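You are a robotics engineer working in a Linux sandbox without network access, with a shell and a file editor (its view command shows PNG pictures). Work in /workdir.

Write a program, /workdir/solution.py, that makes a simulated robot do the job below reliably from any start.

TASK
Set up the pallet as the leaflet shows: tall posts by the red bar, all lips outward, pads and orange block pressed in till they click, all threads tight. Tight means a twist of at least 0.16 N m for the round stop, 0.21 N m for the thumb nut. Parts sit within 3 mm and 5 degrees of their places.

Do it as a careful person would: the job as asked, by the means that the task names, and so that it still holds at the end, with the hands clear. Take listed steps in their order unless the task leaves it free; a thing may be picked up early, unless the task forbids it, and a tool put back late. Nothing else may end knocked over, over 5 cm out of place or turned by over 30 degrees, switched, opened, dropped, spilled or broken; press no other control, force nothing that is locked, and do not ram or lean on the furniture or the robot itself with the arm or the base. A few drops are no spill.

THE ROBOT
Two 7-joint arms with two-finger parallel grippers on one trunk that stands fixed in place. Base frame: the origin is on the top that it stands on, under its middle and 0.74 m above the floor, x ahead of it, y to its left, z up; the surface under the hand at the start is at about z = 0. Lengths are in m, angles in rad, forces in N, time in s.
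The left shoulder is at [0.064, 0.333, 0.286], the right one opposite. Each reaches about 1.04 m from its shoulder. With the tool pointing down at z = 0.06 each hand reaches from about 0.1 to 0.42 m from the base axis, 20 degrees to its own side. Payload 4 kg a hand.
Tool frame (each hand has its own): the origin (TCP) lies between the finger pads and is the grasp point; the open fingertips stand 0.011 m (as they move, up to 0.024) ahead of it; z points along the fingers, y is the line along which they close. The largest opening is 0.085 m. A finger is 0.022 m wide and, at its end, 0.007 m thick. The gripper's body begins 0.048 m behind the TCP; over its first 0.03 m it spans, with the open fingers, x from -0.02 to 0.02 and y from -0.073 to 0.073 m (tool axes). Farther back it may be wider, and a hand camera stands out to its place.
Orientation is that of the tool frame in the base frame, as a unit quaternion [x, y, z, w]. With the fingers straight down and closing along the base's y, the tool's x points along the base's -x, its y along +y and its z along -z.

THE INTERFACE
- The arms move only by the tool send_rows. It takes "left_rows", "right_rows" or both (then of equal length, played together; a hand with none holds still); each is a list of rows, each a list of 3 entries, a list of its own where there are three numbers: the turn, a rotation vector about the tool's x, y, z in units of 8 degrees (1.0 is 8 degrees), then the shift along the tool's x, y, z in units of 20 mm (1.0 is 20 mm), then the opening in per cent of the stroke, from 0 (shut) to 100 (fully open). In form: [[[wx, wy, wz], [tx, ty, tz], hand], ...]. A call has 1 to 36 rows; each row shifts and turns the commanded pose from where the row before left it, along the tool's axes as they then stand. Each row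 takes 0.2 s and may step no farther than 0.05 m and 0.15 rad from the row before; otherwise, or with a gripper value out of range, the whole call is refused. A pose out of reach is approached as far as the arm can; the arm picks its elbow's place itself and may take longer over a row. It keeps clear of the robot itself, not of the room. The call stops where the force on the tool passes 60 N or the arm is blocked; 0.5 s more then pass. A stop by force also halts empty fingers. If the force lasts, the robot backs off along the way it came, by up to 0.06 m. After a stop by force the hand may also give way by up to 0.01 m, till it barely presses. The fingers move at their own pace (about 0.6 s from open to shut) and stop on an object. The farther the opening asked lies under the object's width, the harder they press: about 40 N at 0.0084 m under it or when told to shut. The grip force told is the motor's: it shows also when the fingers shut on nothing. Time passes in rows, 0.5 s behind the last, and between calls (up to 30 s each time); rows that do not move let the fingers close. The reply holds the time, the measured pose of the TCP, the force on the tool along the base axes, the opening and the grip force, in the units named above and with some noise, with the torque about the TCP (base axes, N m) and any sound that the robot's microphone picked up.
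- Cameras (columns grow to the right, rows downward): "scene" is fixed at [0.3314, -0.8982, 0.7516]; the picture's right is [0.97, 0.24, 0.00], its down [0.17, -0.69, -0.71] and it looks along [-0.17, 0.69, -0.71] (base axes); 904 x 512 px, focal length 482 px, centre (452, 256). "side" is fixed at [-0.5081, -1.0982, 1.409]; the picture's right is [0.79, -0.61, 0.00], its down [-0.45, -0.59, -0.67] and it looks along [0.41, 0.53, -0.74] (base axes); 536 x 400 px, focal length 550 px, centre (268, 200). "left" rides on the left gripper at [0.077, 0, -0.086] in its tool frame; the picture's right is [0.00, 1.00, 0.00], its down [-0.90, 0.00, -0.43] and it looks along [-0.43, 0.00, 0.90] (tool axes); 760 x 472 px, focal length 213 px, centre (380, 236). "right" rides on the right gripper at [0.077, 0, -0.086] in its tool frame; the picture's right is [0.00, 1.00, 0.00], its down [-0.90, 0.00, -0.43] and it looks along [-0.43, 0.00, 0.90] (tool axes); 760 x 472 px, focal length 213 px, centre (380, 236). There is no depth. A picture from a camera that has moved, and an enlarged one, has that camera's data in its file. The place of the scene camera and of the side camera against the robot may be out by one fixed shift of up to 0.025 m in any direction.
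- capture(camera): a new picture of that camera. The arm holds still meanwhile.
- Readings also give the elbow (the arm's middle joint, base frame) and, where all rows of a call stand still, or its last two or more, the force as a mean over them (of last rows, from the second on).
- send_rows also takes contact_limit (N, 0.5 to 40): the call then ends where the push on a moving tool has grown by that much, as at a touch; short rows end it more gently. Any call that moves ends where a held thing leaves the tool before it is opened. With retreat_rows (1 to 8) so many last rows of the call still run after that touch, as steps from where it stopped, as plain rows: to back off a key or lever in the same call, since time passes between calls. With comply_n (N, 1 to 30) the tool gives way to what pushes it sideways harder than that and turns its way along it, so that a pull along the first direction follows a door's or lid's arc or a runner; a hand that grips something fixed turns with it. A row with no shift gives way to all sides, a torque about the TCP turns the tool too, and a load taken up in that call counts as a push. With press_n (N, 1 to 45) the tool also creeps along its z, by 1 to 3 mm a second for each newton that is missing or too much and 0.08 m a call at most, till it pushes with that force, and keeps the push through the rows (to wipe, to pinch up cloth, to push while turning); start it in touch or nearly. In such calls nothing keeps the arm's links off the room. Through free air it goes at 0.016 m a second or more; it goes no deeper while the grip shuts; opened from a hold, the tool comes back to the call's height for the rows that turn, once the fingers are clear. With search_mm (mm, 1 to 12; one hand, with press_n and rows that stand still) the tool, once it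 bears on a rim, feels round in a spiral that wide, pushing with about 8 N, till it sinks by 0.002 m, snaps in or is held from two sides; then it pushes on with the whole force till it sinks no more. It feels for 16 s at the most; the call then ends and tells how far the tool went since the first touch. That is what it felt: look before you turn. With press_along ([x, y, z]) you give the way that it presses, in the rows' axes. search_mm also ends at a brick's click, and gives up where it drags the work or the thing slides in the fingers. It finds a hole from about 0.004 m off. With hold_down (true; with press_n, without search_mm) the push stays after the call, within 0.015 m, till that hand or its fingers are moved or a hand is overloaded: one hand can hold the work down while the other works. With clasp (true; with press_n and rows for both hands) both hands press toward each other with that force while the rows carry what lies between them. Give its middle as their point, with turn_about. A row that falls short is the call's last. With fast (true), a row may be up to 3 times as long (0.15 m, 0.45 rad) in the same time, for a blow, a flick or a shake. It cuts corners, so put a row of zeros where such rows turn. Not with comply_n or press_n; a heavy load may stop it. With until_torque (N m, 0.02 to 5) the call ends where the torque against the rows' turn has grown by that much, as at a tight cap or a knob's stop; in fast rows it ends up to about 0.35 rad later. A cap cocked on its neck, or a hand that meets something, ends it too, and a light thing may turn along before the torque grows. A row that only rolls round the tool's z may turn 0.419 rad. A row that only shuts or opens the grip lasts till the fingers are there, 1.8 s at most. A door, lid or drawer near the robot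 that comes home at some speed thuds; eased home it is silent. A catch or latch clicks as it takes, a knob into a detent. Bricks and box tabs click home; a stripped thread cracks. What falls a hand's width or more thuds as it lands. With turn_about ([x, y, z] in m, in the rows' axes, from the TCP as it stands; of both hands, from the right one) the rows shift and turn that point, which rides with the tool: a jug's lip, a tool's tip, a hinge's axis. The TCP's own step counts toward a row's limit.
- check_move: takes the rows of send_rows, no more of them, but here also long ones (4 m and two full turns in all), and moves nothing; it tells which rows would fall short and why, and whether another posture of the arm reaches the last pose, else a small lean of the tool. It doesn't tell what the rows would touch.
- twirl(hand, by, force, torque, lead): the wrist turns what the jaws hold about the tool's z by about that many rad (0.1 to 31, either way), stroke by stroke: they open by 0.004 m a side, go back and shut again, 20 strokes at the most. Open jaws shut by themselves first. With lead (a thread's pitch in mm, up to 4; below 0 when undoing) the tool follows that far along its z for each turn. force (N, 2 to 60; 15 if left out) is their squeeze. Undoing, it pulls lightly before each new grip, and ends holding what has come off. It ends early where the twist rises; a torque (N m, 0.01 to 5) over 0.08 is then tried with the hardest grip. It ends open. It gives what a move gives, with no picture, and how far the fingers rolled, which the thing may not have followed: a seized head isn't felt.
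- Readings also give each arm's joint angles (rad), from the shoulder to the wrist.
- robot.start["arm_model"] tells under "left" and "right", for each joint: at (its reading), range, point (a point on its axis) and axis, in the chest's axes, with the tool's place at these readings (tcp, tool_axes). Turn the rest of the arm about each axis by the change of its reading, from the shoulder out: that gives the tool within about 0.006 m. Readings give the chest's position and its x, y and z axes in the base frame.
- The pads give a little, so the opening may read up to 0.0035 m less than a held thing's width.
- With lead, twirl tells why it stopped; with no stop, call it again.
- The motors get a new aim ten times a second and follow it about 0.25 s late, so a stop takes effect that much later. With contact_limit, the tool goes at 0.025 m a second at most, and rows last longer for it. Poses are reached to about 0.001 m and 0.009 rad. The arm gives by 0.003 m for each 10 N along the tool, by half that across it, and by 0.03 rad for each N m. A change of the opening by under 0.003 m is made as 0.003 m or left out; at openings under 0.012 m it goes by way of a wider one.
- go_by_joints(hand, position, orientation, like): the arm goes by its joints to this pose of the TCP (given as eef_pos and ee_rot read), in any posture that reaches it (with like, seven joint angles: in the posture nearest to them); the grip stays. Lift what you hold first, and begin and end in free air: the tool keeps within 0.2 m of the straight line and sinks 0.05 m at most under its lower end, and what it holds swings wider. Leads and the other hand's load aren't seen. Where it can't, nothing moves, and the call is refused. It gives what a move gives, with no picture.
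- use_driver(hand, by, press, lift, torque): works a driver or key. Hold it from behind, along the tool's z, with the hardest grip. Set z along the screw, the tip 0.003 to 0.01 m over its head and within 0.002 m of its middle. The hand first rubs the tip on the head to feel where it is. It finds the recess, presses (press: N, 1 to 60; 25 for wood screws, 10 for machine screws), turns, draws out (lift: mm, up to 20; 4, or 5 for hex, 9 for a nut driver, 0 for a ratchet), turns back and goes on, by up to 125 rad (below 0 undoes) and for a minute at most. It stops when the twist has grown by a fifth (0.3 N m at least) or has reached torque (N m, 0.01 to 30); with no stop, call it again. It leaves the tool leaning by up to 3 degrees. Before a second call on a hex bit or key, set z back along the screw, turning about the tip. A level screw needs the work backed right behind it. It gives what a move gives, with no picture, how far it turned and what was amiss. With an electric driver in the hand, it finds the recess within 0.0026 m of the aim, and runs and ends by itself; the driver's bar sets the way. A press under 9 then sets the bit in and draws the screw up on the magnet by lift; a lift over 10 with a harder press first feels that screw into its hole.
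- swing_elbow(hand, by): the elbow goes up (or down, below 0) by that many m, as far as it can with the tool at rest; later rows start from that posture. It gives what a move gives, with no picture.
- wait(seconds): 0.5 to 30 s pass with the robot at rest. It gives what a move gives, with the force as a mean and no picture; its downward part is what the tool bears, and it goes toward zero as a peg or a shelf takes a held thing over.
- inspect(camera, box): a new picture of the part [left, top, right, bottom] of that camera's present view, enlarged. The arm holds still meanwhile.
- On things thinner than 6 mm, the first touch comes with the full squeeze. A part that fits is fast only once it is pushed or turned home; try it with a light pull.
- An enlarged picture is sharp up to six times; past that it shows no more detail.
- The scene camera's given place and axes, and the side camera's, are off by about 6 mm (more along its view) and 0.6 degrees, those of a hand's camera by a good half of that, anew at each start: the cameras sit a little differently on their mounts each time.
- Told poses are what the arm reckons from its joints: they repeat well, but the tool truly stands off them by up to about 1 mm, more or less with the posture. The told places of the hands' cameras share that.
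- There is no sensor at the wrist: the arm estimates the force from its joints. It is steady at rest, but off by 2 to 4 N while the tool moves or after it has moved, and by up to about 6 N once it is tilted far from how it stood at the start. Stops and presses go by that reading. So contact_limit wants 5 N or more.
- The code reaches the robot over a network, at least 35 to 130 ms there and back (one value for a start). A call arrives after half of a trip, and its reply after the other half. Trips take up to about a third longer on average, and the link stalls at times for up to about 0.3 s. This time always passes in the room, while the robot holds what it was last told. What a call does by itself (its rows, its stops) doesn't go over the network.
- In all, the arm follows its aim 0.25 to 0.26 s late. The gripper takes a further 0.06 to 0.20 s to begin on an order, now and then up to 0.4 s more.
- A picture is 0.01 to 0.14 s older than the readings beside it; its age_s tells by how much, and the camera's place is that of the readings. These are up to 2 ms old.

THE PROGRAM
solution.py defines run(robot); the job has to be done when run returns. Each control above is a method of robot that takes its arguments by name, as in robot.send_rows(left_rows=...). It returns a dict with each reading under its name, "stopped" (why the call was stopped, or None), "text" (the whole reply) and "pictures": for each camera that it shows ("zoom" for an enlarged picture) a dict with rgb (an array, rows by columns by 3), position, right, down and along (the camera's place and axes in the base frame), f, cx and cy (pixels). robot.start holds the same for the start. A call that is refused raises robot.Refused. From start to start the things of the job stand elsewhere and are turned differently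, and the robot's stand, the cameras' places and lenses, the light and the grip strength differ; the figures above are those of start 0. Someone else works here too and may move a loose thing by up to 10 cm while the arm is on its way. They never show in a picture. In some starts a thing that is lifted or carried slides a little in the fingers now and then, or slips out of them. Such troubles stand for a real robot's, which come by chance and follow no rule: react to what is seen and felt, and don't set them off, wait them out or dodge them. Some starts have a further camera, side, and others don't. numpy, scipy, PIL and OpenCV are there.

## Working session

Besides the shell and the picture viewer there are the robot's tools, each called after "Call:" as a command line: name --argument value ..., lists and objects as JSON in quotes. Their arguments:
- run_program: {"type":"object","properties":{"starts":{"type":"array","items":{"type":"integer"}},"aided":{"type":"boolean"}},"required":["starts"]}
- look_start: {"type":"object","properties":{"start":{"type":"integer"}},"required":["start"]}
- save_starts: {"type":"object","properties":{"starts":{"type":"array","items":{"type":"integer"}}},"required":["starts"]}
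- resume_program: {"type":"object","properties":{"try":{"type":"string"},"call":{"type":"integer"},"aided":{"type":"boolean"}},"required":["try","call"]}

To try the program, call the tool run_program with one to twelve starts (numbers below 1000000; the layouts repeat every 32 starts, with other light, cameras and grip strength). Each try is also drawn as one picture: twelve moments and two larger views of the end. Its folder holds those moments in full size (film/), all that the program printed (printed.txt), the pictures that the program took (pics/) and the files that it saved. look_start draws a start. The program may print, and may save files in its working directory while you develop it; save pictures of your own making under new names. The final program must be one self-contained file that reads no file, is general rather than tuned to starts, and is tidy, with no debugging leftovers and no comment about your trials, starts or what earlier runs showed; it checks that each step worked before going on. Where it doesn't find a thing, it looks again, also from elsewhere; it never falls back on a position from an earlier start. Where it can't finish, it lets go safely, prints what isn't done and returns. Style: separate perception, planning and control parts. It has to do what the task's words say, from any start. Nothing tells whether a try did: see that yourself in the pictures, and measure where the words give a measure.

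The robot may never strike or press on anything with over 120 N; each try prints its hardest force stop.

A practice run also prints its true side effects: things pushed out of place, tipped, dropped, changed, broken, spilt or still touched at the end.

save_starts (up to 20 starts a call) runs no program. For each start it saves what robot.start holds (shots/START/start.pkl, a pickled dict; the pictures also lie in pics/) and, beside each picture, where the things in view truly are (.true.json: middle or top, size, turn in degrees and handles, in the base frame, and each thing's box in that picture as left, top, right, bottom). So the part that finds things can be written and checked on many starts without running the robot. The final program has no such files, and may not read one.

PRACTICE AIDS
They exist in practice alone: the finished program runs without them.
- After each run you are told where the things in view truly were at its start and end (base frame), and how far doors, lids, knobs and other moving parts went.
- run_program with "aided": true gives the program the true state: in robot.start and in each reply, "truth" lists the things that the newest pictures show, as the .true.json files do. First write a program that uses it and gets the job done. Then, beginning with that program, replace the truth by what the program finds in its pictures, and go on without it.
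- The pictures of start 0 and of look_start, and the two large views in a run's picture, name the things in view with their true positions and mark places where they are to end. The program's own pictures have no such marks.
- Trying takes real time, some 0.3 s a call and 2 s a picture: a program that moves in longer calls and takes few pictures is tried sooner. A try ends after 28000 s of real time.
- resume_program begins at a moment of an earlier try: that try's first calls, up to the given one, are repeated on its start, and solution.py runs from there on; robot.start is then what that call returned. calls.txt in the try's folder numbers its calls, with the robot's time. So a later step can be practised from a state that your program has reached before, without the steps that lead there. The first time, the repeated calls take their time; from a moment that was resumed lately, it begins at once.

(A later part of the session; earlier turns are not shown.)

```bash
cd /workdir; cat src/30_view.py src/31_locate.py src/32_scene.py
```

```text
# =============================================================================
# Perception
# =============================================================================

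class View:
    """One picture with its camera. mount is the shared correction of the camera's told pose."""

    def __init__(self, picture, mount, screens=Solids()):
        self.rgb, self.mount, self.screens = picture["rgb"], mount, screens
        self.told = pose(picture["position"], frame(picture["along"], picture["down"]))
        self.f, self.centre = picture["f"], np.array([picture["cx"], picture["cy"]]) - 0.5
        self.size = np.array(self.rgb.shape[1::-1])

    @property
    def pose(self):
        return self.told @ self.mount.error

    @property
    def eye(self):
        return self.pose[:3, 3]

    def project(self, points):
        local = (points - self.eye) @ self.pose[:3, :3]
        return self.centre + self.f * local[..., :2] / np.maximum(local[..., 2:], 1e-3), local[..., 2]

    def rays(self, pixels):
        flat = (np.asarray(pixels, float) - self.centre) / self.f
        return unit(np.concatenate([flat, np.ones(flat.shape[:-1] + (1,))], -1)) @ self.pose[:3, :3].T

    def at_height(self, pixels, z):
        rays = self.rays(pixels)
        return self.eye + rays * (z - self.eye[2]) / np.minimum(rays[..., 2:], -1e-3)

    def inside(self, pixels, border=2):
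        return ((pixels > border) & (pixels < self.size - 1 - border)).all(-1)

    def sees(self, points, border=2):
        pixels, depth = self.project(points)
        return self.inside(pixels, border) & (depth > 0.02) & ~self.screens.hide(points, self.eye)

    @staticmethod
    def sample(image, pixels):
        flat = np.clip(pixels, -9, 9999).astype(np.float32).reshape(-1, 2)
        padded = np.resize(flat, (len(flat) // 1024 + 1, 1024, 2))
        values = cv2.remap(image, padded, None, cv2.INTER_LINEAR, borderMode=cv2.BORDER_REPLICATE)
        return values.reshape((-1,) + image.shape[2:])[:len(flat)].reshape(pixels.shape[:-1] + image.shape[2:])

    @functools.lru_cache(maxsize=8)
    def blurred(self, sigma):
        return cv2.GaussianBlur(self.rgb.astype(np.float32), (0, 0), sigma)

    @functools.lru_cache(maxsize=2)
    def tint(self):
        """Greenness, warmth and brightness of each pixel against those of the bench."""
        r, g, b = np.moveaxis(np.log(self.blurred(1) + 4), -1, 0)
        tint = np.stack([g - (r + b) / 2, r - b, (r + g + b) / 3], -1)
        coarse = tint[::4, ::4]
        green = coarse[(coarse[..., 0] > 0.16) & (np.abs(coarse[..., 1]) < 0.4) & (coarse[..., 2] > 3.6)]
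        if len(green) > 0.12 * coarse[..., 0].size:
            self.mount.bench = np.median(green, 0)
        return tint - self.mount.bench.astype(np.float32)

    def shade(self, colour, pixels):
        """How much the pixels are of that colour, from 0 to 1."""
        return self.sample(self.mask(colour), pixels) / np.float32(255)

    @functools.lru_cache(maxsize=100)
    def mask(self, colour):
        return (255 * self._likeness(colour)).astype(np.uint8)

    def _likeness(self, colour):
        green, warm, light = np.moveaxis(self.tint(), -1, 0)
        if colour == "bench":
            return ramp(green, -0.13, -0.07) * ramp(np.abs(warm), 0.25, 0.15)
        if colour == "blue":
            return ramp(warm, -0.3, -0.6)
        hue = (green + 0.19) / np.maximum(warm - 0.2, 0.1)
        if colour in ("red", "orange"):
            return ramp(warm, 0.45, 0.8) * (ramp(hue, -0.15, -0.3) if colour == "red" else ramp(hue, -0.3, -0.15))
        if colour == "black":
            dark = np.maximum(ramp(green, -0.03, -0.09) * ramp(light, -0.2, -0.45) * ramp(warm, 0.02, 0.09),
                              ramp(light, -1.05, -1.3) * ramp(warm, -0.15, -0.03))
            brass = ramp(warm, 0.45, 0.7) * ramp(hue, 0.15, 0.25)
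            return np.maximum(dark * ramp(warm, 0.6, 0.45), brass)
        grey = ramp(green, -0.05, -0.12) * ramp(green, -0.36, -0.28) * ramp(warm, 0.5, 0.36)
        if colour == "cream":
            return grey * ramp(warm, 0.06, 0.12) * ramp(light, -1.1, -0.7)
        return grey * ramp(warm, 0.11, 0.05) * ramp(warm, -0.3, -0.18) * ramp(light, 0.35, 0.15)

    def cover(self, solids):
        """The pixels that the solids take up."""
        image = np.zeros(self.rgb.shape[:2], np.uint8)
        for corners in solids.corners():
            depth = self.project(corners)[1] - 0.01
            front, back = depth > 0, depth <= 0
            if front.any():
                share = (depth[front, None] / (depth[front, None] - depth[back]))[..., None]
                cut = (corners[front, None] * (1 - share) + corners[back] * share).reshape(-1, 3)
                pixels = self.project(np.concatenate([corners[front], cut]))[0]
                cv2.fillConvexPoly(image, cv2.convexHull(np.round(pixels).astype(np.int32)), 1)
        return image > 0


@dataclass
class Mount:
    """What is learnt about a camera: how it truly sits, and how the bench's green looks to it."""
    error: np.ndarray = field(default_factory=lambda: np.eye(4))
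    bench: np.ndarray = field(default_factory=lambda: np.array([0.21, -0.06, 4.55]))


@dataclass
class Edges:
    """Edge points of a shape, and where a picture shows them."""
    view: View
    points: np.ndarray
    pixels: np.ndarray
    normals: np.ndarray
    weights: np.ndarray
    stretch: np.ndarray
    outline: np.ndarray

    def misfit(self, T):
        """How far each point is off across its edge (m), and how a twist in the camera's frame moves it."""
        local = apply(inverse(self.view.pose) @ T, self.points)
        flat = local[:, :2] / local[:, 2:]
        off = (((self.pixels - self.view.centre) / self.view.f - flat) * self.normals).sum(1) * local[:, 2]
        slope = np.column_stack([self.normals, -(self.normals * flat).sum(1)])
        return off, np.column_stack([slope, np.cross(local, slope)])


def find_edges(shape, T, view, reach, others=Solids()):
    """Looks up to reach (m) to both sides of each visible edge point for that edge in the picture."""
    eye = apply(inverse(T), view.eye[None])[0]
    facing = np.einsum("nkj,nj->nk", shape.faces, unit(eye - shape.points))
    outline = facing[:, 0] * facing[:, 1] < 0
    is_rim = shape.sorts == RIM
    inner = (shape.sorts == CREASE) & (facing.min(1) > 0.12) & (reach < 2.1 * MM)
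    use = np.flatnonzero(outline | inner | is_rim & (facing[:, 0] > 0.25))
    use = use[~shape.solids.grown(-0.5 * MM).hide(shape.points[use], eye)]
    points = apply(T, shape.points[use])
    seen = view.sees(points) & ~others.hide(points, view.eye)
    use, points = use[seen], points[seen]
    if not len(use):
        return Edges(view, points, *np.zeros((2, 0, 2)), *np.zeros((2, 0)), np.zeros(0, bool))
    pixels, depth = view.project(points)
    along = unit(view.project(points + 1e-4 * shape.tangents[use] @ T[:3, :3].T)[0] - pixels)
    normals = along[:, ::-1] * [1, -1]
    outward = view.project(points + 1e-4 * shape.outward[use] @ T[:3, :3].T)[0] - pixels
    normals *= np.where((normals * outward).sum(1) < 0, -1, 1)[:, None]

    span = max(reach * view.f / np.median(depth), 2.5)
    step = max(span / 12, 0.7)
    offsets = np.arange(-int(span / step) - 2, int(span / step) + 3) * step
    lines = pixels[:, None] + offsets[:, None] * normals[:, None]
    image = view.blurred(1 if step < 1.6 else 2)
    profile = sum(view.sample(image, lines + k * max(step, 1.5) * along[:, None]) for k in (-1, 0, 1)) / 3
    change = profile[:, 2:] - profile[:, :-2]
    slope = np.linalg.norm(change, axis=2)
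    contrast = slope[:, 1:-1] / (profile[:, 2:-2].mean(2) + 25) / min(step, 1.5)
    peak = (slope[:, 1:-1] >= slope[:, :-2]) & (slope[:, 1:-1] > slope[:, 2:])
    own, beyond = (view.shade(shape.colour, lines[:, 2:-2] + k * max(2.2, step) * normals[:, None]) for k in (-1, 1))
    likely = np.where(outline[use, None], (0.05 + 0.95 * own) * (1 - 0.65 * beyond), 0.5 * own * beyond)
    likely = np.where(is_rim[use, None], (0.05 + 0.95 * own) * (change[:, 1:-1].sum(2) < 0), likely)
    worth = peak * likely * ramp(contrast, 0.02, 0.06) * (0.5 + np.minimum(contrast, 0.5))
    best = (worth * np.exp(-(offsets[2:-2] / span) ** 2)).argmax(1)
    rows = np.arange(len(use))
    left, top, right = (slope[rows, best + k] for k in range(3))
    offset = offsets[best + 2] + step * np.clip(0.5 * (right - left) / (2 * top - left - right + 1e-6), -0.5, 0.5)
    return Edges(view, shape.points[use], pixels + offset[:, None] * normals, normals, worth[rows, best],
                 shape.stretch[use], outline[use] | is_rim[use])


def twist_map(T):
    """Carries a twist (shift, turn) from the frame T into the frame that T is given in."""
    M = np.zeros((6, 6))
    M[:3, :3] = M[3:, 3:] = T[:3, :3]
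    M[:3, 3:] = np.cross(T[:3, 3], T[:3, :3], axis=0)
    return M


def twisted(T, twist):
    return T @ pose(twist[:3], rot(twist[3:]))


def twist_between(A, B):
    D = inverse(A) @ B
    return np.concatenate([D[:3, 3], Rotation.from_matrix(D[:3, :3]).as_rotvec()])


def robust(off, scale):
    return np.maximum(1 - (off / scale) ** 2, 0) ** 2


FREE = (0.02, 0.02, 0.02, 0.5, 0.5, 0.5)
LEVEL = (0.02, 0.02, 1e-6, 1e-6, 1e-6, 0.5)
MOUNT_SLACK = (0.004, 0.004, 0.006, 0.006, 0.006, 0.006)
EDGE_NOISE = 0.7 * MM


def fit(shape, T, views, reaches, slack=FREE, axes=np.eye(3), others=Solids(), doubt=0.6 * MM, mount=None):
    """Moves a shape from T onto its edges in the views; gives its pose and how well it then agrees with them.

    slack is how freely it moves, along and about the axes; doubt is how far each view may be off by itself.
    If the views' common mount is given, it is corrected as well.
    """
    start = pivot = pose(apply(T, shape.middle[None])[0], axes)
    hold = inverse(start) @ T
    sights = [pose(axes=frame(axes.T @ (start[:3, 3] - view.eye), axes.T @ view.pose[:3, 1])) for view in views]
    nudges = np.zeros((len(views), 6))
    spread = np.array([1, 1, 3.5] + [0.4 / shape.radius] * 3) * doubt

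    def seen_by(k):
        return twisted(pivot @ sights[k], nudges[k]) @ inverse(sights[k]) @ hold

    for reach in np.array(reaches) * MM:
        found = [find_edges(shape, seen_by(k), view, reach, others) for k, view in enumerate(views)]
        stiffness = np.concatenate([slack, MOUNT_SLACK] + [spread * min(1, 3 * doubt / reach) ** 3] * len(views)) ** -2.0
        for scale in (1.6, 1.1):
            moved = [twist_between(start, pivot), twist_between(np.eye(4), mount.error if mount else np.eye(4)), *nudges]
            H, g = np.diag(stiffness), -stiffness * np.concatenate(moved)
            for k, edges in enumerate(found):
                off, by_camera = edges.misfit(seen_by(k))
                by_shape = by_camera @ twist_map(inverse(edges.view.pose) @ pivot)
                J = np.hstack([by_shape, -by_camera * bool(mount), by_shape @ twist_map(sights[k])])
                weight = edges.weights * edges.stretch * robust(off, scale * reach) / EDGE_NOISE ** 2
                which = np.r_[:12, 6 * k + 12:6 * k + 18]
                H[np.ix_(which, which)] += J.T @ (J * weight[:, None])
                g[which] += J.T @ (weight * off)
            step = np.linalg.solve(H, g).reshape(-1, 6)
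            pivot, nudges = twisted(pivot, step[0]), nudges + step[2:]
            if mount:
                mount.error = twisted(mount.error, step[1])
    shown, total = np.sum([agreement(shape, seen_by(k), view, others, doubt) for k, view in enumerate(views)], 0)
    return pivot @ hold, shown / (total + 5) - 0.003 * ((nudges / spread) ** 2).sum(1).mean()


def agreement(shape, T, view, others, finest):
    """How many of a shape's edge points a view shows where they should be, and how many it ought to."""
    grain = max(finest, 0.5 * MM, 1.2 * np.linalg.norm(T[:3, 3] - view.eye) / view.f)
    edges = find_edges(shape, T, view, min(1.5 * grain, max(2 * MM, 2 * finest)), others)
    weight = edges.stretch * np.where(edges.outline, 1, 0.4)
    return (weight * ramp(edges.weights, 0.02, 0.15) * robust(edges.misfit(T)[0], 2 * grain)).sum(), weight.sum()


class Patch:
    """A small picture, aimed straight at a place, of how well each pixel speaks for a colour."""

    def __init__(self, view, image, shape, place, play, cells=14):
        self.eye, self.cell = view.eye, shape.radius / cells
        self.axes = frame(place - view.eye, view.pose[:3, 1])
        self.range = np.linalg.norm(place - view.eye)
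        self.half, self.margin = cells + 3, int(play / self.cell) + 2
        steps = (np.arange(2 * (2 * (self.half + self.margin) + 1)) / 2 - self.half - self.margin - 0.25) * self.cell
        points = place + steps[None, :, None] * self.axes[:, 0] + steps[:, None, None] * self.axes[:, 1]
        evidence = 2 * view.sample(image, view.project(points)[0]) - 1
        evidence[~view.sees(points.reshape(-1, 3)).reshape(evidence.shape)] = 0
        self.evidence = cv2.resize(evidence, None, fx=0.5, fy=0.5, interpolation=cv2.INTER_AREA)

    def flat(self, points):
        local = (points - self.eye) @ self.axes
        return local[..., :2] / local[..., 2:] * self.range / self.cell

    def scores(self, hulls, shifts):
        """The evidence within the outline of the hulls, for each of the shifts of flat()."""
        stencil = np.zeros((2 * self.half + 1,) * 2, np.uint8)
        for hull in hulls:
            outline = cv2.convexHull(np.round((self.flat(hull) + self.half) * 16).astype(np.int32))
            cv2.fillConvexPoly(stencil, outline, 1, shift=4)
        sums = cv2.matchTemplate(self.evidence, stencil.astype(np.float32), cv2.TM_CCORR)
        cell = np.clip(np.round(shifts).astype(int) + self.margin, 0, 2 * self.margin)
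        return sums[cell[:, 1], cell[:, 0]] * self.cell ** 2


def likely_poses(shape, shown, place, orientations, play, floor, count):
    """The poses near a place and over a floor, in the given orientations, whose outlines take in most of the colour."""
    patches = [Patch(view, image, shape, place, 1.6 * play) for view, image in shown]
    steps = np.linspace(-play, play, 2 * min(int(play / patches[0].cell), 7) + 1)
    places = place + np.stack(np.meshgrid(steps, steps, steps), -1).reshape(-1, 3)
    shifts = [patch.flat(places) for patch in patches]
    hulls = [corners - shape.middle for corners in shape.solids.grown(-0.4 * patches[0].cell).corners()]
    found = []
    for R in orientations:
        turned = [hull @ R.T + place for hull in hulls]
        total = sum(patch.scores(turned, shift) for patch, shift in zip(patches, shifts))
        lowest = min(((shape.corners - shape.middle) @ R[2]).min(), (hulls[0] @ R[2]).min() - floor)
        total[places[:, 2] + lowest < -2.5 * MM] = -1
        best = total.argmax()
        found.append((total[best], pose(places[best] - R @ shape.middle, R)))
    poses = []
    for _, T in sorted(found, key=lambda item: -item[0]):
        if all(shape.difference(T, other)[1] > 0.45 for other in poses):
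            poses.append(T)
        if len(poses) == count:
            break
    return poses


def ground_grid(low, high, cell, z=0.0):
    xs, ys = (np.arange(a, b, cell) for a, b in zip(low, high))
    return np.stack(np.broadcast_arrays(xs[:, None], ys[None], z), -1)


def find_bench(views):
    """The bench's frame: its green top gives the place, and the beige walls on two sides the way round."""
    cell, grid = 0.01, ground_grid((-1.5, -1.5), (1.501, 1.501), 0.01)
    points = grid.reshape(-1, 3)
    green = np.max([np.where(view.sees(points), view.shade("bench", view.project(points)[0]), -1)
                    for view in views], 0).reshape(grid.shape[:2])
    evidence = np.where(green < 0, 0, 1.15 * green - 0.15).astype(np.float32)
    found = []
    for yaw in np.radians(np.arange(-90, 90, 1.5)):
        turned = cv2.warpAffine(evidence, cv2.getRotationMatrix2D((150, 150), -np.degrees(yaw), 1), evidence.shape)
        sums = cv2.blur(turned, tuple(int(round(2 * half / cell)) | 1 for half in BENCH[::-1]))
        best = np.unravel_index(sums.argmax(), sums.shape)
        found.append((sums[best], turn(Z, yaw) @ pose(grid[best])))
    bench = max(found, key=lambda item: item[0])[1]

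    around = ground_grid(-BENCH - 0.3, BENCH + 0.3, 0.03).reshape(-1, 3)
    beyond = np.abs(around[:, :2]) - BENCH
    around = around[(beyond.max(1) > 0.07) & (beyond.min(1) < 0)]
    walled = np.where((around[:, :2] > BENCH).any(1), 1, -1)
    around = apply(bench, around)
    votes = 0
    for view in views:
        greenness, warmth, _ = view.sample(view.tint(), view.project(around)[0]).T
        votes += (view.sees(around) * (greenness < -0.1) * walled * np.clip(warmth - 0.07, -0.1, 0.1)).sum()
    return bench if votes > 0 else bench @ turn(Z, np.pi)


@dataclass(eq=False)
class Thing:
    """Something on the bench; base is what it has been mounted on."""
    kind: str
    shape: Shape
    pose: np.ndarray
    score: float = 1.0
    base: "Thing" = None

    @property
    def middle(self):
        return apply(self.pose, self.shape.middle[None])[0]

    @property
    def solids(self):
        return self.shape.solids.moved(self.pose)

    @property
    def bulk(self):
        return self.shape.bulk.moved(self.pose)

    @property
    def corners(self):
        return apply(self.pose, self.shape.corners)


class Scene:
    """All that is known about the room.

    doubt is how far the bench may be off, and unexplored the height that unknown things may reach up to.
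    """

    def __init__(self, arms):
        self.arms, self.trunk = arms, trunk_solids([arm.kinematics.shoulder for arm in arms])
        self.forget()

    def forget(self):
        self.things, self.bench, self.doubt, self.unexplored = [], np.eye(4), 0.035, 0.27

    def of_kind(self, kind):
        return [thing for thing in self.things if thing.kind == kind]

    @property
    def deck(self):
        return self.of_kind("deck")[0]

    def move(self, thing, T):
        """Gives a thing a new pose, and takes along what is mounted on it."""
        for other in self.things:
            if other.base is thing:
                self.move(other, T @ inverse(thing.pose) @ other.pose)
        thing.pose = T

    def missing(self):
        return [name for name, kind in KINDS.items() for _ in range(kind.count - len(self.of_kind(name)))]

    def bulk(self, *without):
        return joined(thing.bulk for thing in self.things if thing not in without)

    def screens(self, *without):
        """What the things surely hide from view."""
        return joined(thing.solids for thing in self.things if thing not in without).grown(-MM)

    def coloured(self, colour):
        return joined(thing.solids for thing in self.things if thing.shape.colour == colour)

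    def robot(self):
        """The robot as it now stands in the way of the cameras."""
        return self.trunk + joined(arm.links() + hand(max(arm.gap - 3 * MM, 0)).moved(arm.tool) for arm in self.arms)

    def space(self, arm, *without, parked=False):
        top = box((*-BENCH - 0.03, -0.1), (*BENCH + 0.03, self.unexplored), 1)
        others = joined((other.parked() if parked else other).bulk() for other in self.arms if other is not arm)
        standing = ROOM.grown(self.doubt).moved(self.bench) + self.trunk + others + self.bulk(*without)
        return Space(arm, self.bench, top.moved(self.bench), standing)

    def around(self, place, radius, cell=0.005):
        ground = self.ground(cell, 0.01)
        return ground[np.linalg.norm((ground - place)[:, :2], axis=1) < radius]

    def ground(self, cell, border=0.0):
        """Places on the bench that the arms can get at."""
        cells = apply(self.bench, ground_grid(border - BENCH, BENCH - border, cell).reshape(-1, 3))
        reach = np.min([np.linalg.norm((cells - arm.kinematics.shoulder)[:, :2], axis=1) for arm in self.arms], 0)
        return cells[(reach < 0.8) & (self.trunk.distance(cells) > 0)]
```

```bash
cd /workdir; cat src/33_find.py src/50_control.py
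```

```text
def outlined(view, plain, beyond, depth):
    """What the edges on a plain surface enclose, with the pixels beyond it that are known to belong."""
    scale = min(depth / view.f / (0.6 * MM), 1)
    light, plain, beyond = (cv2.resize(image.astype(np.float32), None, fx=scale, fy=scale, interpolation=cv2.INTER_AREA)
                            for image in (np.log(view.blurred(1).mean(2) + 20), plain, beyond))
    bend = np.abs(cv2.Laplacian(cv2.GaussianBlur(light, (0, 0), 0.9), -1, ksize=3)) * (plain > 0.9)
    sharp = bend > max(5 * np.median(bend[plain >= min(plain.max(), 0.5)]), 0.03)
    empty = (cv2.blur(sharp.astype(np.float32), (5, 5)) < 0.25) & (beyond < 0.5)
    radius = 0.025 * scale * view.f / depth
    near = cv2.distanceTransform(empty.astype(np.uint8), cv2.DIST_L2, 3) < radius
    filled = cv2.distanceTransform(near.astype(np.uint8), cv2.DIST_L2, 3) > radius
    return cv2.resize(filled.astype(np.uint8), view.size.tolist()) > 0


def unexplained(view, colour, scene):
    """How much each pixel speaks for an unknown thing of that colour, from 0 to 1.

    Before a known thing of that colour it cannot tell, but on the deck's plain top edges give a part away.
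    """
    share, alike = view.mask(colour) / np.float32(255), view.cover(scene.coloured(colour).grown(3 * MM))
    trust = np.where(alike, np.float32(0.45), np.float32(1))
    for deck in scene.of_kind("deck") if colour == DECK.colour else ():
        marks = DECK_MARKS.moved(deck.pose) + scene.bulk(deck).near(deck.middle, 0.3) + view.screens
        plain = view.cover(DECK_FACE.moved(deck.pose)) & ~view.cover(marks.grown(3 * MM))
        if plain.any():
            beyond = share * ~alike * ~view.cover(view.screens.grown(5 * MM))
            trust = np.where(plain, outlined(view, plain, beyond, np.linalg.norm(deck.middle - view.eye)), trust)
    return share * trust


def colour_shares(colours, points, views, scene, anywhere=False):
    """In what share of the views that show a point before the bench it has each colour, and how many do."""
    totals, count = np.zeros((len(colours), len(points)), np.float32), np.zeros(len(points), np.float32)
    screens = (BINS.moved(scene.bench) + joined(thing.bulk for thing in scene.of_kind("leaflet"))).grown(8 * MM)
    top = box((*0.015 - BENCH, -MM), (*BENCH - 0.015, 0), 1).moved(scene.bench)
    for view in views:
        pixels, depth = view.project(points)
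        seen = np.flatnonzero(view.inside(pixels) & (depth > 0.02))
        columns, rows = np.round(pixels[seen]).astype(int).T
        clear = ((view.cover(top) | anywhere) & ~view.cover(screens + view.screens.grown(4 * MM)))[rows, columns]
        count[seen[clear]] += 1
        for total, colour in zip(totals, colours):
            total[seen[clear]] += unexplained(view, colour, scene)[rows[clear], columns[clear]]
    return totals / np.maximum(count, 1), count


def sweep(shape, z, levels, views, scene):
    """Finds a large level thing by laying its sections at some heights over the bench, turned every way."""
    cell, reach = 0.01, int(shape.radius / 0.01) + 4
    grid = ground_grid(-BENCH, BENCH, cell)
    points = np.concatenate([apply(scene.bench, grid.reshape(-1, 3)) + level * Z for level in levels])
    (share,), count = colour_shares([shape.colour], points, views, scene, anywhere=True)
    evidence = np.where(count > 0, ramp(share, 0.3, 0.8) - 0.5, 0)
    evidence[scene.bulk().distance(points) < cell] = -0.5
    around = ground_grid([-reach * cell] * 2, [(reach + 0.5) * cell] * 2, cell)
    yaws = np.arange(0, 2 * np.pi / shape.folds, 0.06)
    scores = np.zeros((len(yaws),) + grid.shape[:2])
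    for score, yaw in zip(scores, yaws):
        for level, layer in zip(levels, evidence.reshape((-1,) + score.shape)):
            away = shape.solids.moved(pose(z * Z, rot(yaw * Z))).distance(around + level * Z)
            stencil = np.where(away < 0.5 * cell, 1, np.where((away > cell) & (away < 3 * cell), -0.5, 0))
            score += cv2.filter2D(layer, -1, stencil, borderType=cv2.BORDER_CONSTANT)
    k, *where = np.unravel_index(scores.argmax(), scores.shape)
    return scene.bench @ pose(grid[tuple(where)] + z * Z, rot(yaws[k] * Z))


def find_large(kind, views, scene):
    """The likeliest pose of the leaflet, the deck or a tray."""
    shape, z, levels = LARGE[kind]
    T = sweep(shape, z, levels, views, scene)
    starts = [T, T @ turn(Z, np.pi)] if shape.folds == 1 else [T]
    if kind == "leaflet":
        starts = [max(starts, key=lambda start: start[:3, 1] @ scene.bench[:3, 0])]
    views = [view for view in views if view.sees(apply(T, shape.points[::5])).mean() > 0.1]
    return max((Thing(kind, shape, *fit(shape, start, views, (20, 12, 8, 5, 3), LEVEL, others=scene.screens(), doubt=2 * MM))
                for start in starts), key=by_score)


def by_score(thing):
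    return thing.score


SURE = 0.78


@dataclass(eq=False)
class Spot:
    """A place where something of a colour seems to lie, and the close views of it."""
    colour: str
    place: np.ndarray
    views: list = field(default_factory=list)


def find_spots(kinds, ground, views, scene, spare):
    """The largest lumps of those parts' colours over the ground that no known thing accounts for."""
    colours = [SHAPES[kind].colour for kind in kinds]
    sizes = {SHAPES[kind].colour: SHAPES[kind].radius for kind in sorted(kinds, key=lambda kind: -SHAPES[kind].radius)}
    points = (ground[:, None] + np.arange(0.005, 0.08, 0.008)[:, None] * Z).reshape(-1, 3)
    shares, seen = colour_shares(list(sizes), points, views, scene)
    floors = np.where(scene.deck.solids.distance(ground + 0.02 * Z) < 0.01, DECK_TOP, FLOORS[-2])
    heights = (points.reshape(len(ground), -1, 3)[..., 2] - floors[:, None]).ravel()
    spots = []
    for (colour, size), share in zip(sizes.items(), shares):
        weights = ramp(share * seen / (seen + 1), 0.45, 0.65) * (heights < 0.002 + 1.3 * size)
        inner = np.flatnonzero(weights)
        inner = inner[(scene.bulk() + scene.trunk).distance(points[inner]) > (8 if colour == "cream" else 2) * MM]
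        near = cKDTree(points[inner]).query_ball_point(points[inner], size + 3 * MM)
        left = weights[inner]
        for _ in range(colours.count(colour) + spare if len(inner) else 0):
            lump = max(near, key=lambda members: left[members].sum())
            if left[lump].sum() < 0.4 * (size / 0.01) ** 2:
                break
            spots.append(Spot(colour, np.average(points[inner[lump]], 0, left[lump])))
            left = left * (np.linalg.norm((points[inner] - spots[-1].place)[:, :2], axis=1) > size + 8 * MM)
    return spots


@functools.cache
def all_ways_up(shape):
    """Orientations that cover every way in which a shape can lie."""
    ups = unit([up for up in itertools.product((0, 1, -1), repeat=3) if any(up)])
    kept = np.zeros((0, 4, 4))
    for up in sorted(ups, key=np.count_nonzero):
        for T in turn(Z, circle(20)) @ pose(axes=frame(up, np.eye(3)[np.abs(up).argmin()]).T):
            if not (angle_between((T @ shape.twins(48))[:, None], kept) < 0.2).any():
                kept = np.concatenate([kept, T[None]])
    return kept[:, :3, :3]


def at_rest(thing, views, scene):
    """Sets a part exactly level if it lies flat on the bench or on a tray."""
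    shape, T = thing.shape, thing.pose
    up = T[2, :3] * (np.abs(T[2, :3]) > 0.7)
    if not shape.folds and abs(T[2, 2]) < 0.7:
        up = T[2, :3] * (1, 1, 0)
    if unit(up) @ T[2, :3] < np.cos(0.14):
        return thing
    R = rot(np.cross(T[:3, :3] @ unit(up), Z)) @ T[:3, :3]
    level = pose(thing.middle - R @ shape.middle, R)
    foot = apply(level, shape.corners)[:, 2].min()
    floor = min(FLOORS, key=lambda z: abs(z - foot))
    if abs(floor - foot) < 2 * MM:
        level = shifted(level, (floor - foot) * Z)
    level, score = fit(shape, level, views, (1.5, 1, 0.7), LEVEL, others=scene.screens(thing))
    return replace(thing, pose=level, score=score) if score > thing.score - 0.05 else thing


def recognise(spot, kinds, scene):
    """Which of those kinds of part lies at a spot, and how."""
    shown = [(view, unexplained(view, spot.colour, scene)) for view in spot.views[:4]]
    others, found, rng = scene.screens(), [], np.random.default_rng(0)
    floor = DECK_TOP * (scene.deck.solids.distance(ring(0.015, 0.02, 8, spot.place[:2])).max() < 0)

    def fitted(kind, T, reaches):
        thing = Thing(kind, SHAPES[kind], *fit(SHAPES[kind], T, spot.views[:4], reaches, others=others))
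        depth = -min(thing.corners[:, 2].min(), others.distance(thing.solids[:1].skin(0.01)).min() - MM)
        return replace(thing, score=thing.score - 0.3 * ramp(depth, 3 * MM, 8 * MM))

    for count, jitter in ((8, 0), (24, 3 * MM)):
        for kind in kinds:
            shape = SHAPES[kind]
            play, reaches = min(0.006 + 0.35 * shape.radius, 0.022), np.array([4, 3, 1.8, 1.1]) * min(shape.radius / 0.02, 1.2)
            starts = likely_poses(shape, shown, spot.place, all_ways_up(shape), play, floor, count)
            starts += [shifted(T, rng.normal(0, jitter, 3)) for T in starts[:8] * 2 if jitter]
            best = max((fitted(kind, T, reaches) for T in starts), key=by_score)
            body = shape.solids.poses[0, :3, 3]
            flips = [best.pose @ pose(body - R @ body, R) for R in rot(np.pi * np.array([0 * X, X, Y, Z]))]
            tried = [fitted(kind, T, (2.5, 1.5, 1, 0.7)) for T in flips]
            log("   flips", kind, [round(float(t.score), 2) for t in tried])
            found += tried
        if max(found, key=by_score).score > SURE:
            break
    return at_rest(max(found, key=by_score), spot.views, scene)


def gone(thing, view, scene):
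    """Whether a view shows that a thing is no longer where it was."""
    points = thing.solids.grown(-2.5 * MM).skin(max(thing.shape.radius / 6, 3 * MM))
    seen = view.sees(points) & ~(scene.screens(thing).grown(3 * MM) + view.screens.grown(4 * MM)).hide(points, view.eye)
    if seen.mean() < 0.4 or np.linalg.norm(thing.middle - view.eye) > 0.45:
        return False
    return view.shade(thing.shape.colour, view.project(points[seen])[0]).mean() < 0.35


def moved_large(thing, views, scene):
    """Whether the views show that a large thing is no longer where it was."""
    shown, total = np.sum([agreement(thing.shape, thing.pose, view, scene.screens(thing), 2.5 * MM) for view in views], 0)
    log("large?", thing.kind, round(shown), round(total))
    return total > 60 and shown < 0.3 * total


# How far things may be from where they are thought to be, along and about the axes.
RESTING = (3 * MM, 3 * MM, 0.4 * MM, 0.02, 0.02, 0.1)
STANDING = (3 * MM, 3 * MM, 0.7 * MM, 0.003, 0.003, 0.02)
MOUNTED = (0.6 * MM, 0.6 * MM, 0.15 * MM, 0.003, 0.003, 0.01)
OFFERED = (1.5 * MM, 1.5 * MM, 0.1 * MM, 0.02, 0.02, 0.02)
HELD = (0.7 * MM, MM, 0.25 * MM, 0.015, 0.025, 0.03)
SLID = (0.5 * MM, MM, 4 * MM, 0.02, 0.08, 0.03)


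def track(thing, view, scene, slack, axes=np.eye(3), reach=4, start=None):
    """Fits a thing to one close view, from where it is thought to be or from the given start."""
    reaches = [step for step in (12, 8, 6, 4, 3, 2, 1.2, 0.8, 0.6) if step <= reach]
    return fit(thing.shape, thing.pose if start is None else start, [view], reaches, slack, axes,
               scene.screens(thing).grown(0.8 * MM), 0.15 * MM)


def in_hand(thing, tool, view, scene):
    """The pose of a held part: near to where it was in the fingers, unless it has slid down or swung."""
    firm, score = track(thing, view, scene, HELD, tool[:3, :3], 2)
    aside = abs((apply(firm, thing.shape.middle[None])[0] - thing.middle) @ tool[:3, 0])
    if score > 0.82 and aside < 1.2 * MM:
        return firm, score
    axes = frame(tool[:3, 1], Z)[:, [0, 2, 1]] * (-1, 1, 1)
    swings = [tool @ turn(Y, angle) @ inverse(tool) for angle in ((0,) if score > 0.6 else (0, 0.25, -0.25))]
    slid = max((track(thing, view, scene, SLID, axes, 3, shifted(swing @ thing.pose, -drop * MM * Z))
                for swing in swings for drop in (2, 6, 11)), key=lambda found: found[1])
    log("  firm", round(score, 2), round(aside * 1e3, 1), "slid", round(slid[1], 2), ((slid[0] - thing.pose)[:3, 3] * 1e3).round(1))
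    sank = (slid[0] - thing.pose)[2, 3] < 0 or score < 0.6
    return slid if sank and slid[1] > score + (0.08 if aside < 1.2 * MM else -0.02) else (firm, score)


def on_seat(thing, seat, view, scene):
    """The pose of a part that stands on or over its seat."""
    kind = KINDS[thing.kind]
    slack = (0.25 * MM, 0.25 * MM, 4 * MM, 0.01, 0.01, 0.3 if kind.pitch else 0.02)
    seat = thing.shape.twin_near(seat, thing.pose)
    starts = [shifted(seat @ turn(Z, angle), height * MM * Z) for height in range(0, min(kind.entry, 12) + 1, 3)
              for angle in ((0, np.pi / 8) if thing.shape.folds == 8 else (0,))]
    return max((track(thing, view, scene, slack, reach=2, start=T) for T in starts), key=lambda found: found[1])


# =============================================================================
# Control
# =============================================================================

class Trouble(Exception):
    """A step did not go as planned; place is where things may no longer be as the scene has them."""

    def __init__(self, what, place=None):
        super().__init__(what)
        self.place = place


class Driver:
    """Moves the arms, takes their pictures, and keeps their state up to date."""

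    def __init__(self, robot):
        self.robot, self.rng = robot, np.random.default_rng(0)
        start = robot.start
        self.arms = [Arm(side, Kinematics(start["arm_model"][side], np.array(start["chest position"]))) for side in SIDES]
        self.scene = Scene(self.arms)
        self.asked = {arm: STROKE for arm in self.arms}
        self.mounts = {name: Mount() for name in start["pictures"]}
        self.heard, self.settled, self.working = "", True, None
        self._read(start)
        self.first_views = {name: self._view(name, picture) for name, picture in start["pictures"].items()}

    def _read(self, reply):
        for arm in self.arms:
            arm.q = np.array(reply[f"{arm.side}_joint angles"])
            arm.tool = pose(reply[f"{arm.side}_eef_pos"], Rotation.from_quat(reply[f"{arm.side}_ee_rot"]).as_matrix())
            arm.gap = reply[f"{arm.side}_finger_gap"]
            arm.force = np.array(reply.get(f"{arm.side}_mean force", reply[f"{arm.side}_force"]))
        self.heard += str(reply.get("heard", ""))
        self.settled = False
        return reply.get("stopped")

    def _view(self, camera, picture):
        screens = self.scene.robot()
        return View(picture, self.mounts[camera], screens[screens.distances(np.array([picture["position"]]))[:, 0] > 0.008])

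    def settle(self):
        if not self.settled:
            self._read(self.robot.wait(seconds=0.5))
            self.settled = True

    def pixels(self, arm, points):
        """Where points lie in the whole picture of a hand's camera."""
        lens = self.first_views[arm.side]
        local = apply(inverse(arm.tool @ CAMERA @ lens.mount.error), points)
        return lens.centre + lens.f * local[:, :2] / np.maximum(local[:, 2:], 0.01)

    def zoom(self, arm, pixels, spare=8):
        """An enlarged picture that takes in those pixels."""
        self.settle()
        size = self.first_views[arm.side].size
        low, high = np.clip(pixels.min(0) - spare, 0, size), np.clip(pixels.max(0) + spare, 0, size)
        half = size / 2 * max(((high - low) / size).max(), 1 / 6)
        middle = np.clip((low + high) / 2, half, size - half)
        corners = np.round(np.concatenate([middle - half, middle + half])).astype(int).tolist()
        return self._view(arm.side, self.robot.inspect(camera=arm.side, box=corners)["pictures"]["zoom"])

    def picture(self, arm, points):
        self.settle()
        return self.zoom(arm, self.pixels(arm, points))

    def row(self, arm, step=np.eye(4)):
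        return [(Rotation.from_matrix(step[:3, :3]).as_rotvec() / np.radians(8)).tolist(), (step[:3, 3] / 0.02).tolist(),
                float(np.clip(100 * self.asked[arm] / STROKE, 0, 100))]

    def rows(self, arm, start, end, speed):
        count = max(np.linalg.norm((end - start)[:3, 3]) / (0.2 * speed), angle_between(start, end) / 0.13)
        way = between(start, end, np.linspace(0, 1, int(count) + 2))
        return [self.row(arm, step) for step in inverse(way[:-1]) @ way[1:]]

    def send(self, arm, rows, **options):
        """Plays the rows, and tells why they were stopped, if they were."""
        for k in range(0, len(rows), 36):
            stopped = self._read(self.robot.send_rows(**{f"{arm.side}_rows": rows[k:k + 36]}, **options))
            if stopped:
                return stopped
        return None

    def glide(self, arm, target, speed=0.1, **options):
        return self.send(arm, self.rows(arm, arm.tool, target, speed), **options)

    def aim(self, arm, target):
        """Takes up the last bit of the way to a pose."""
        for _ in range(2):
            if np.linalg.norm((target - arm.tool)[:3, 3]) > 0.3 * MM or angle_between(arm.tool, target) > 0.006:
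                self.glide(arm, target, 0.03)

    def press(self, arm, force, rows=8, **options):
        """Presses straight down."""
        return self.send(arm, [self.row(arm)] * rows, press_n=force, press_along=(-arm.tool[2, :3]).tolist(), **options)

    def twirl(self, arm, **options):
        stopped = self._read(self.robot.twirl(hand=arm.side, **options))
        self.asked[arm] = arm.gap
        return stopped

    def grip(self, arm, gap):
        self.asked[arm] = gap
        self.send(arm, [self.row(arm)])

    def travel(self, arm, goal, points=None, load=()):
        """Goes by the joints to a posture, round whatever is in the way."""
        points = hand_skin(round(arm.gap / MM), 0.012) if points is None else points
        target = arm.kinematics.forward(goal[None])[0]
        for attempt in range(5):
            way = self.scene.space(arm, *load).path(goal, points, self.rng, laden=bool(load) and not attempt)
            if way and all(self._hop(arm, posture) for posture in way):
                return
            log("off the way", way is None)
            if attempt and not way:
                break
            if np.linalg.norm((target - arm.tool)[:3, 3]) < 5 * MM and angle_between(target, arm.tool) < 0.03:
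                return
        raise Trouble(f"no way for the {arm.side} arm")

    def _hop(self, arm, goal):
        """One straight move of the joints, halved till the tool keeps near its line; tells whether it got there."""
        tools = arm.kinematics.forward(np.linspace(arm.q, goal, 9))
        places = tools[:, :3, 3]
        if (np.linalg.norm(places - np.linspace(places[0], places[-1], 9), axis=1).max() > 0.08
                or places[:, 2].min() < places[[0, -1], 2].min() - 0.02 or np.abs(goal - arm.q)[:6].max() > 1.5):
            return self._hop(arm, (arm.q + goal) / 2) and self._hop(arm, goal)
        log("from", arm.q.round(2), "to", goal.round(2))
        try:
            stopped = self._read(self.robot.go_by_joints(
                hand=arm.side, position=places[-1].tolist(), like=goal.tolist(),
                orientation=Rotation.from_matrix(tools[-1, :3, :3]).as_quat().tolist()))
        except self.robot.Refused:
            log("refused", arm.side, arm.q.round(2), goal.round(2), eul(arm.tool), eul(tools[-1]))
            stopped = self._trace(arm, goal)
        log("hop", arm.side, "dq", np.abs(arm.q - goal).max().round(2), "dp", (np.linalg.norm(arm.tool[:3, 3] - places[-1]) * 1e3).round(1), (arm.q - goal).round(1), stopped)
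        if stopped:
            raise Trouble(f"the {arm.side} arm was stopped: {stopped}", arm.tool[:3, 3])
        return np.abs(arm.q - goal).max() < 0.35

    def _trace(self, arm, goal):
        """Leads the tool by rows along the way that a straight move of the joints would take."""
        way = arm.kinematics.forward(np.linspace(arm.q, goal, int(np.abs(goal - arm.q).sum() / 0.08) + 2))
        return self.send(arm, [row for a, b in zip([arm.tool, *way[1:]], way[1:]) for row in self.rows(arm, a, b, 0.2)])

    def park(self, arm):
        """Takes an arm up and out of the way."""
        if np.abs(arm.q[:6] - PARKED).max() > 0.3:
            space, up = self.scene.space(arm), shifted(arm.tool, np.array([0, 0.03, 0.06])[:, None] * Z)
            room = space.hand_room(up, hand_skin(round(arm.gap / MM), 0.012))
            if arm.tool[2, 3] < 0.13 and len(space.glide(arm.q, up)) == 3 and room.min() >= min(room[0], 0.01):
                self.glide(arm, up[-1])
            self.travel(arm, arm.parked().q)

    def take_turn(self, arm):
        for other in self.arms:
            if other is not arm:
                self.park(other)
        self.working = arm

    def stand(self, arms, targets, earlier, distance, **options):
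        """Takes the camera of one of the arms to where it sees the targets well, and tells which."""
        choices = [choice for arm in arms for choice in stances(self.scene, arm, targets, earlier, distance, self.rng, **options)]
        for _, arm, posture in sorted(choices, key=lambda choice: -choice[0] * (1.6 if choice[1] is self.working else 1)):
            try:
                self.take_turn(arm)
                self.travel(arm, posture)
                self.settle()
                return arm
            except Trouble as trouble:
                log("stand", trouble)
        raise Trouble("no place to look from")
```

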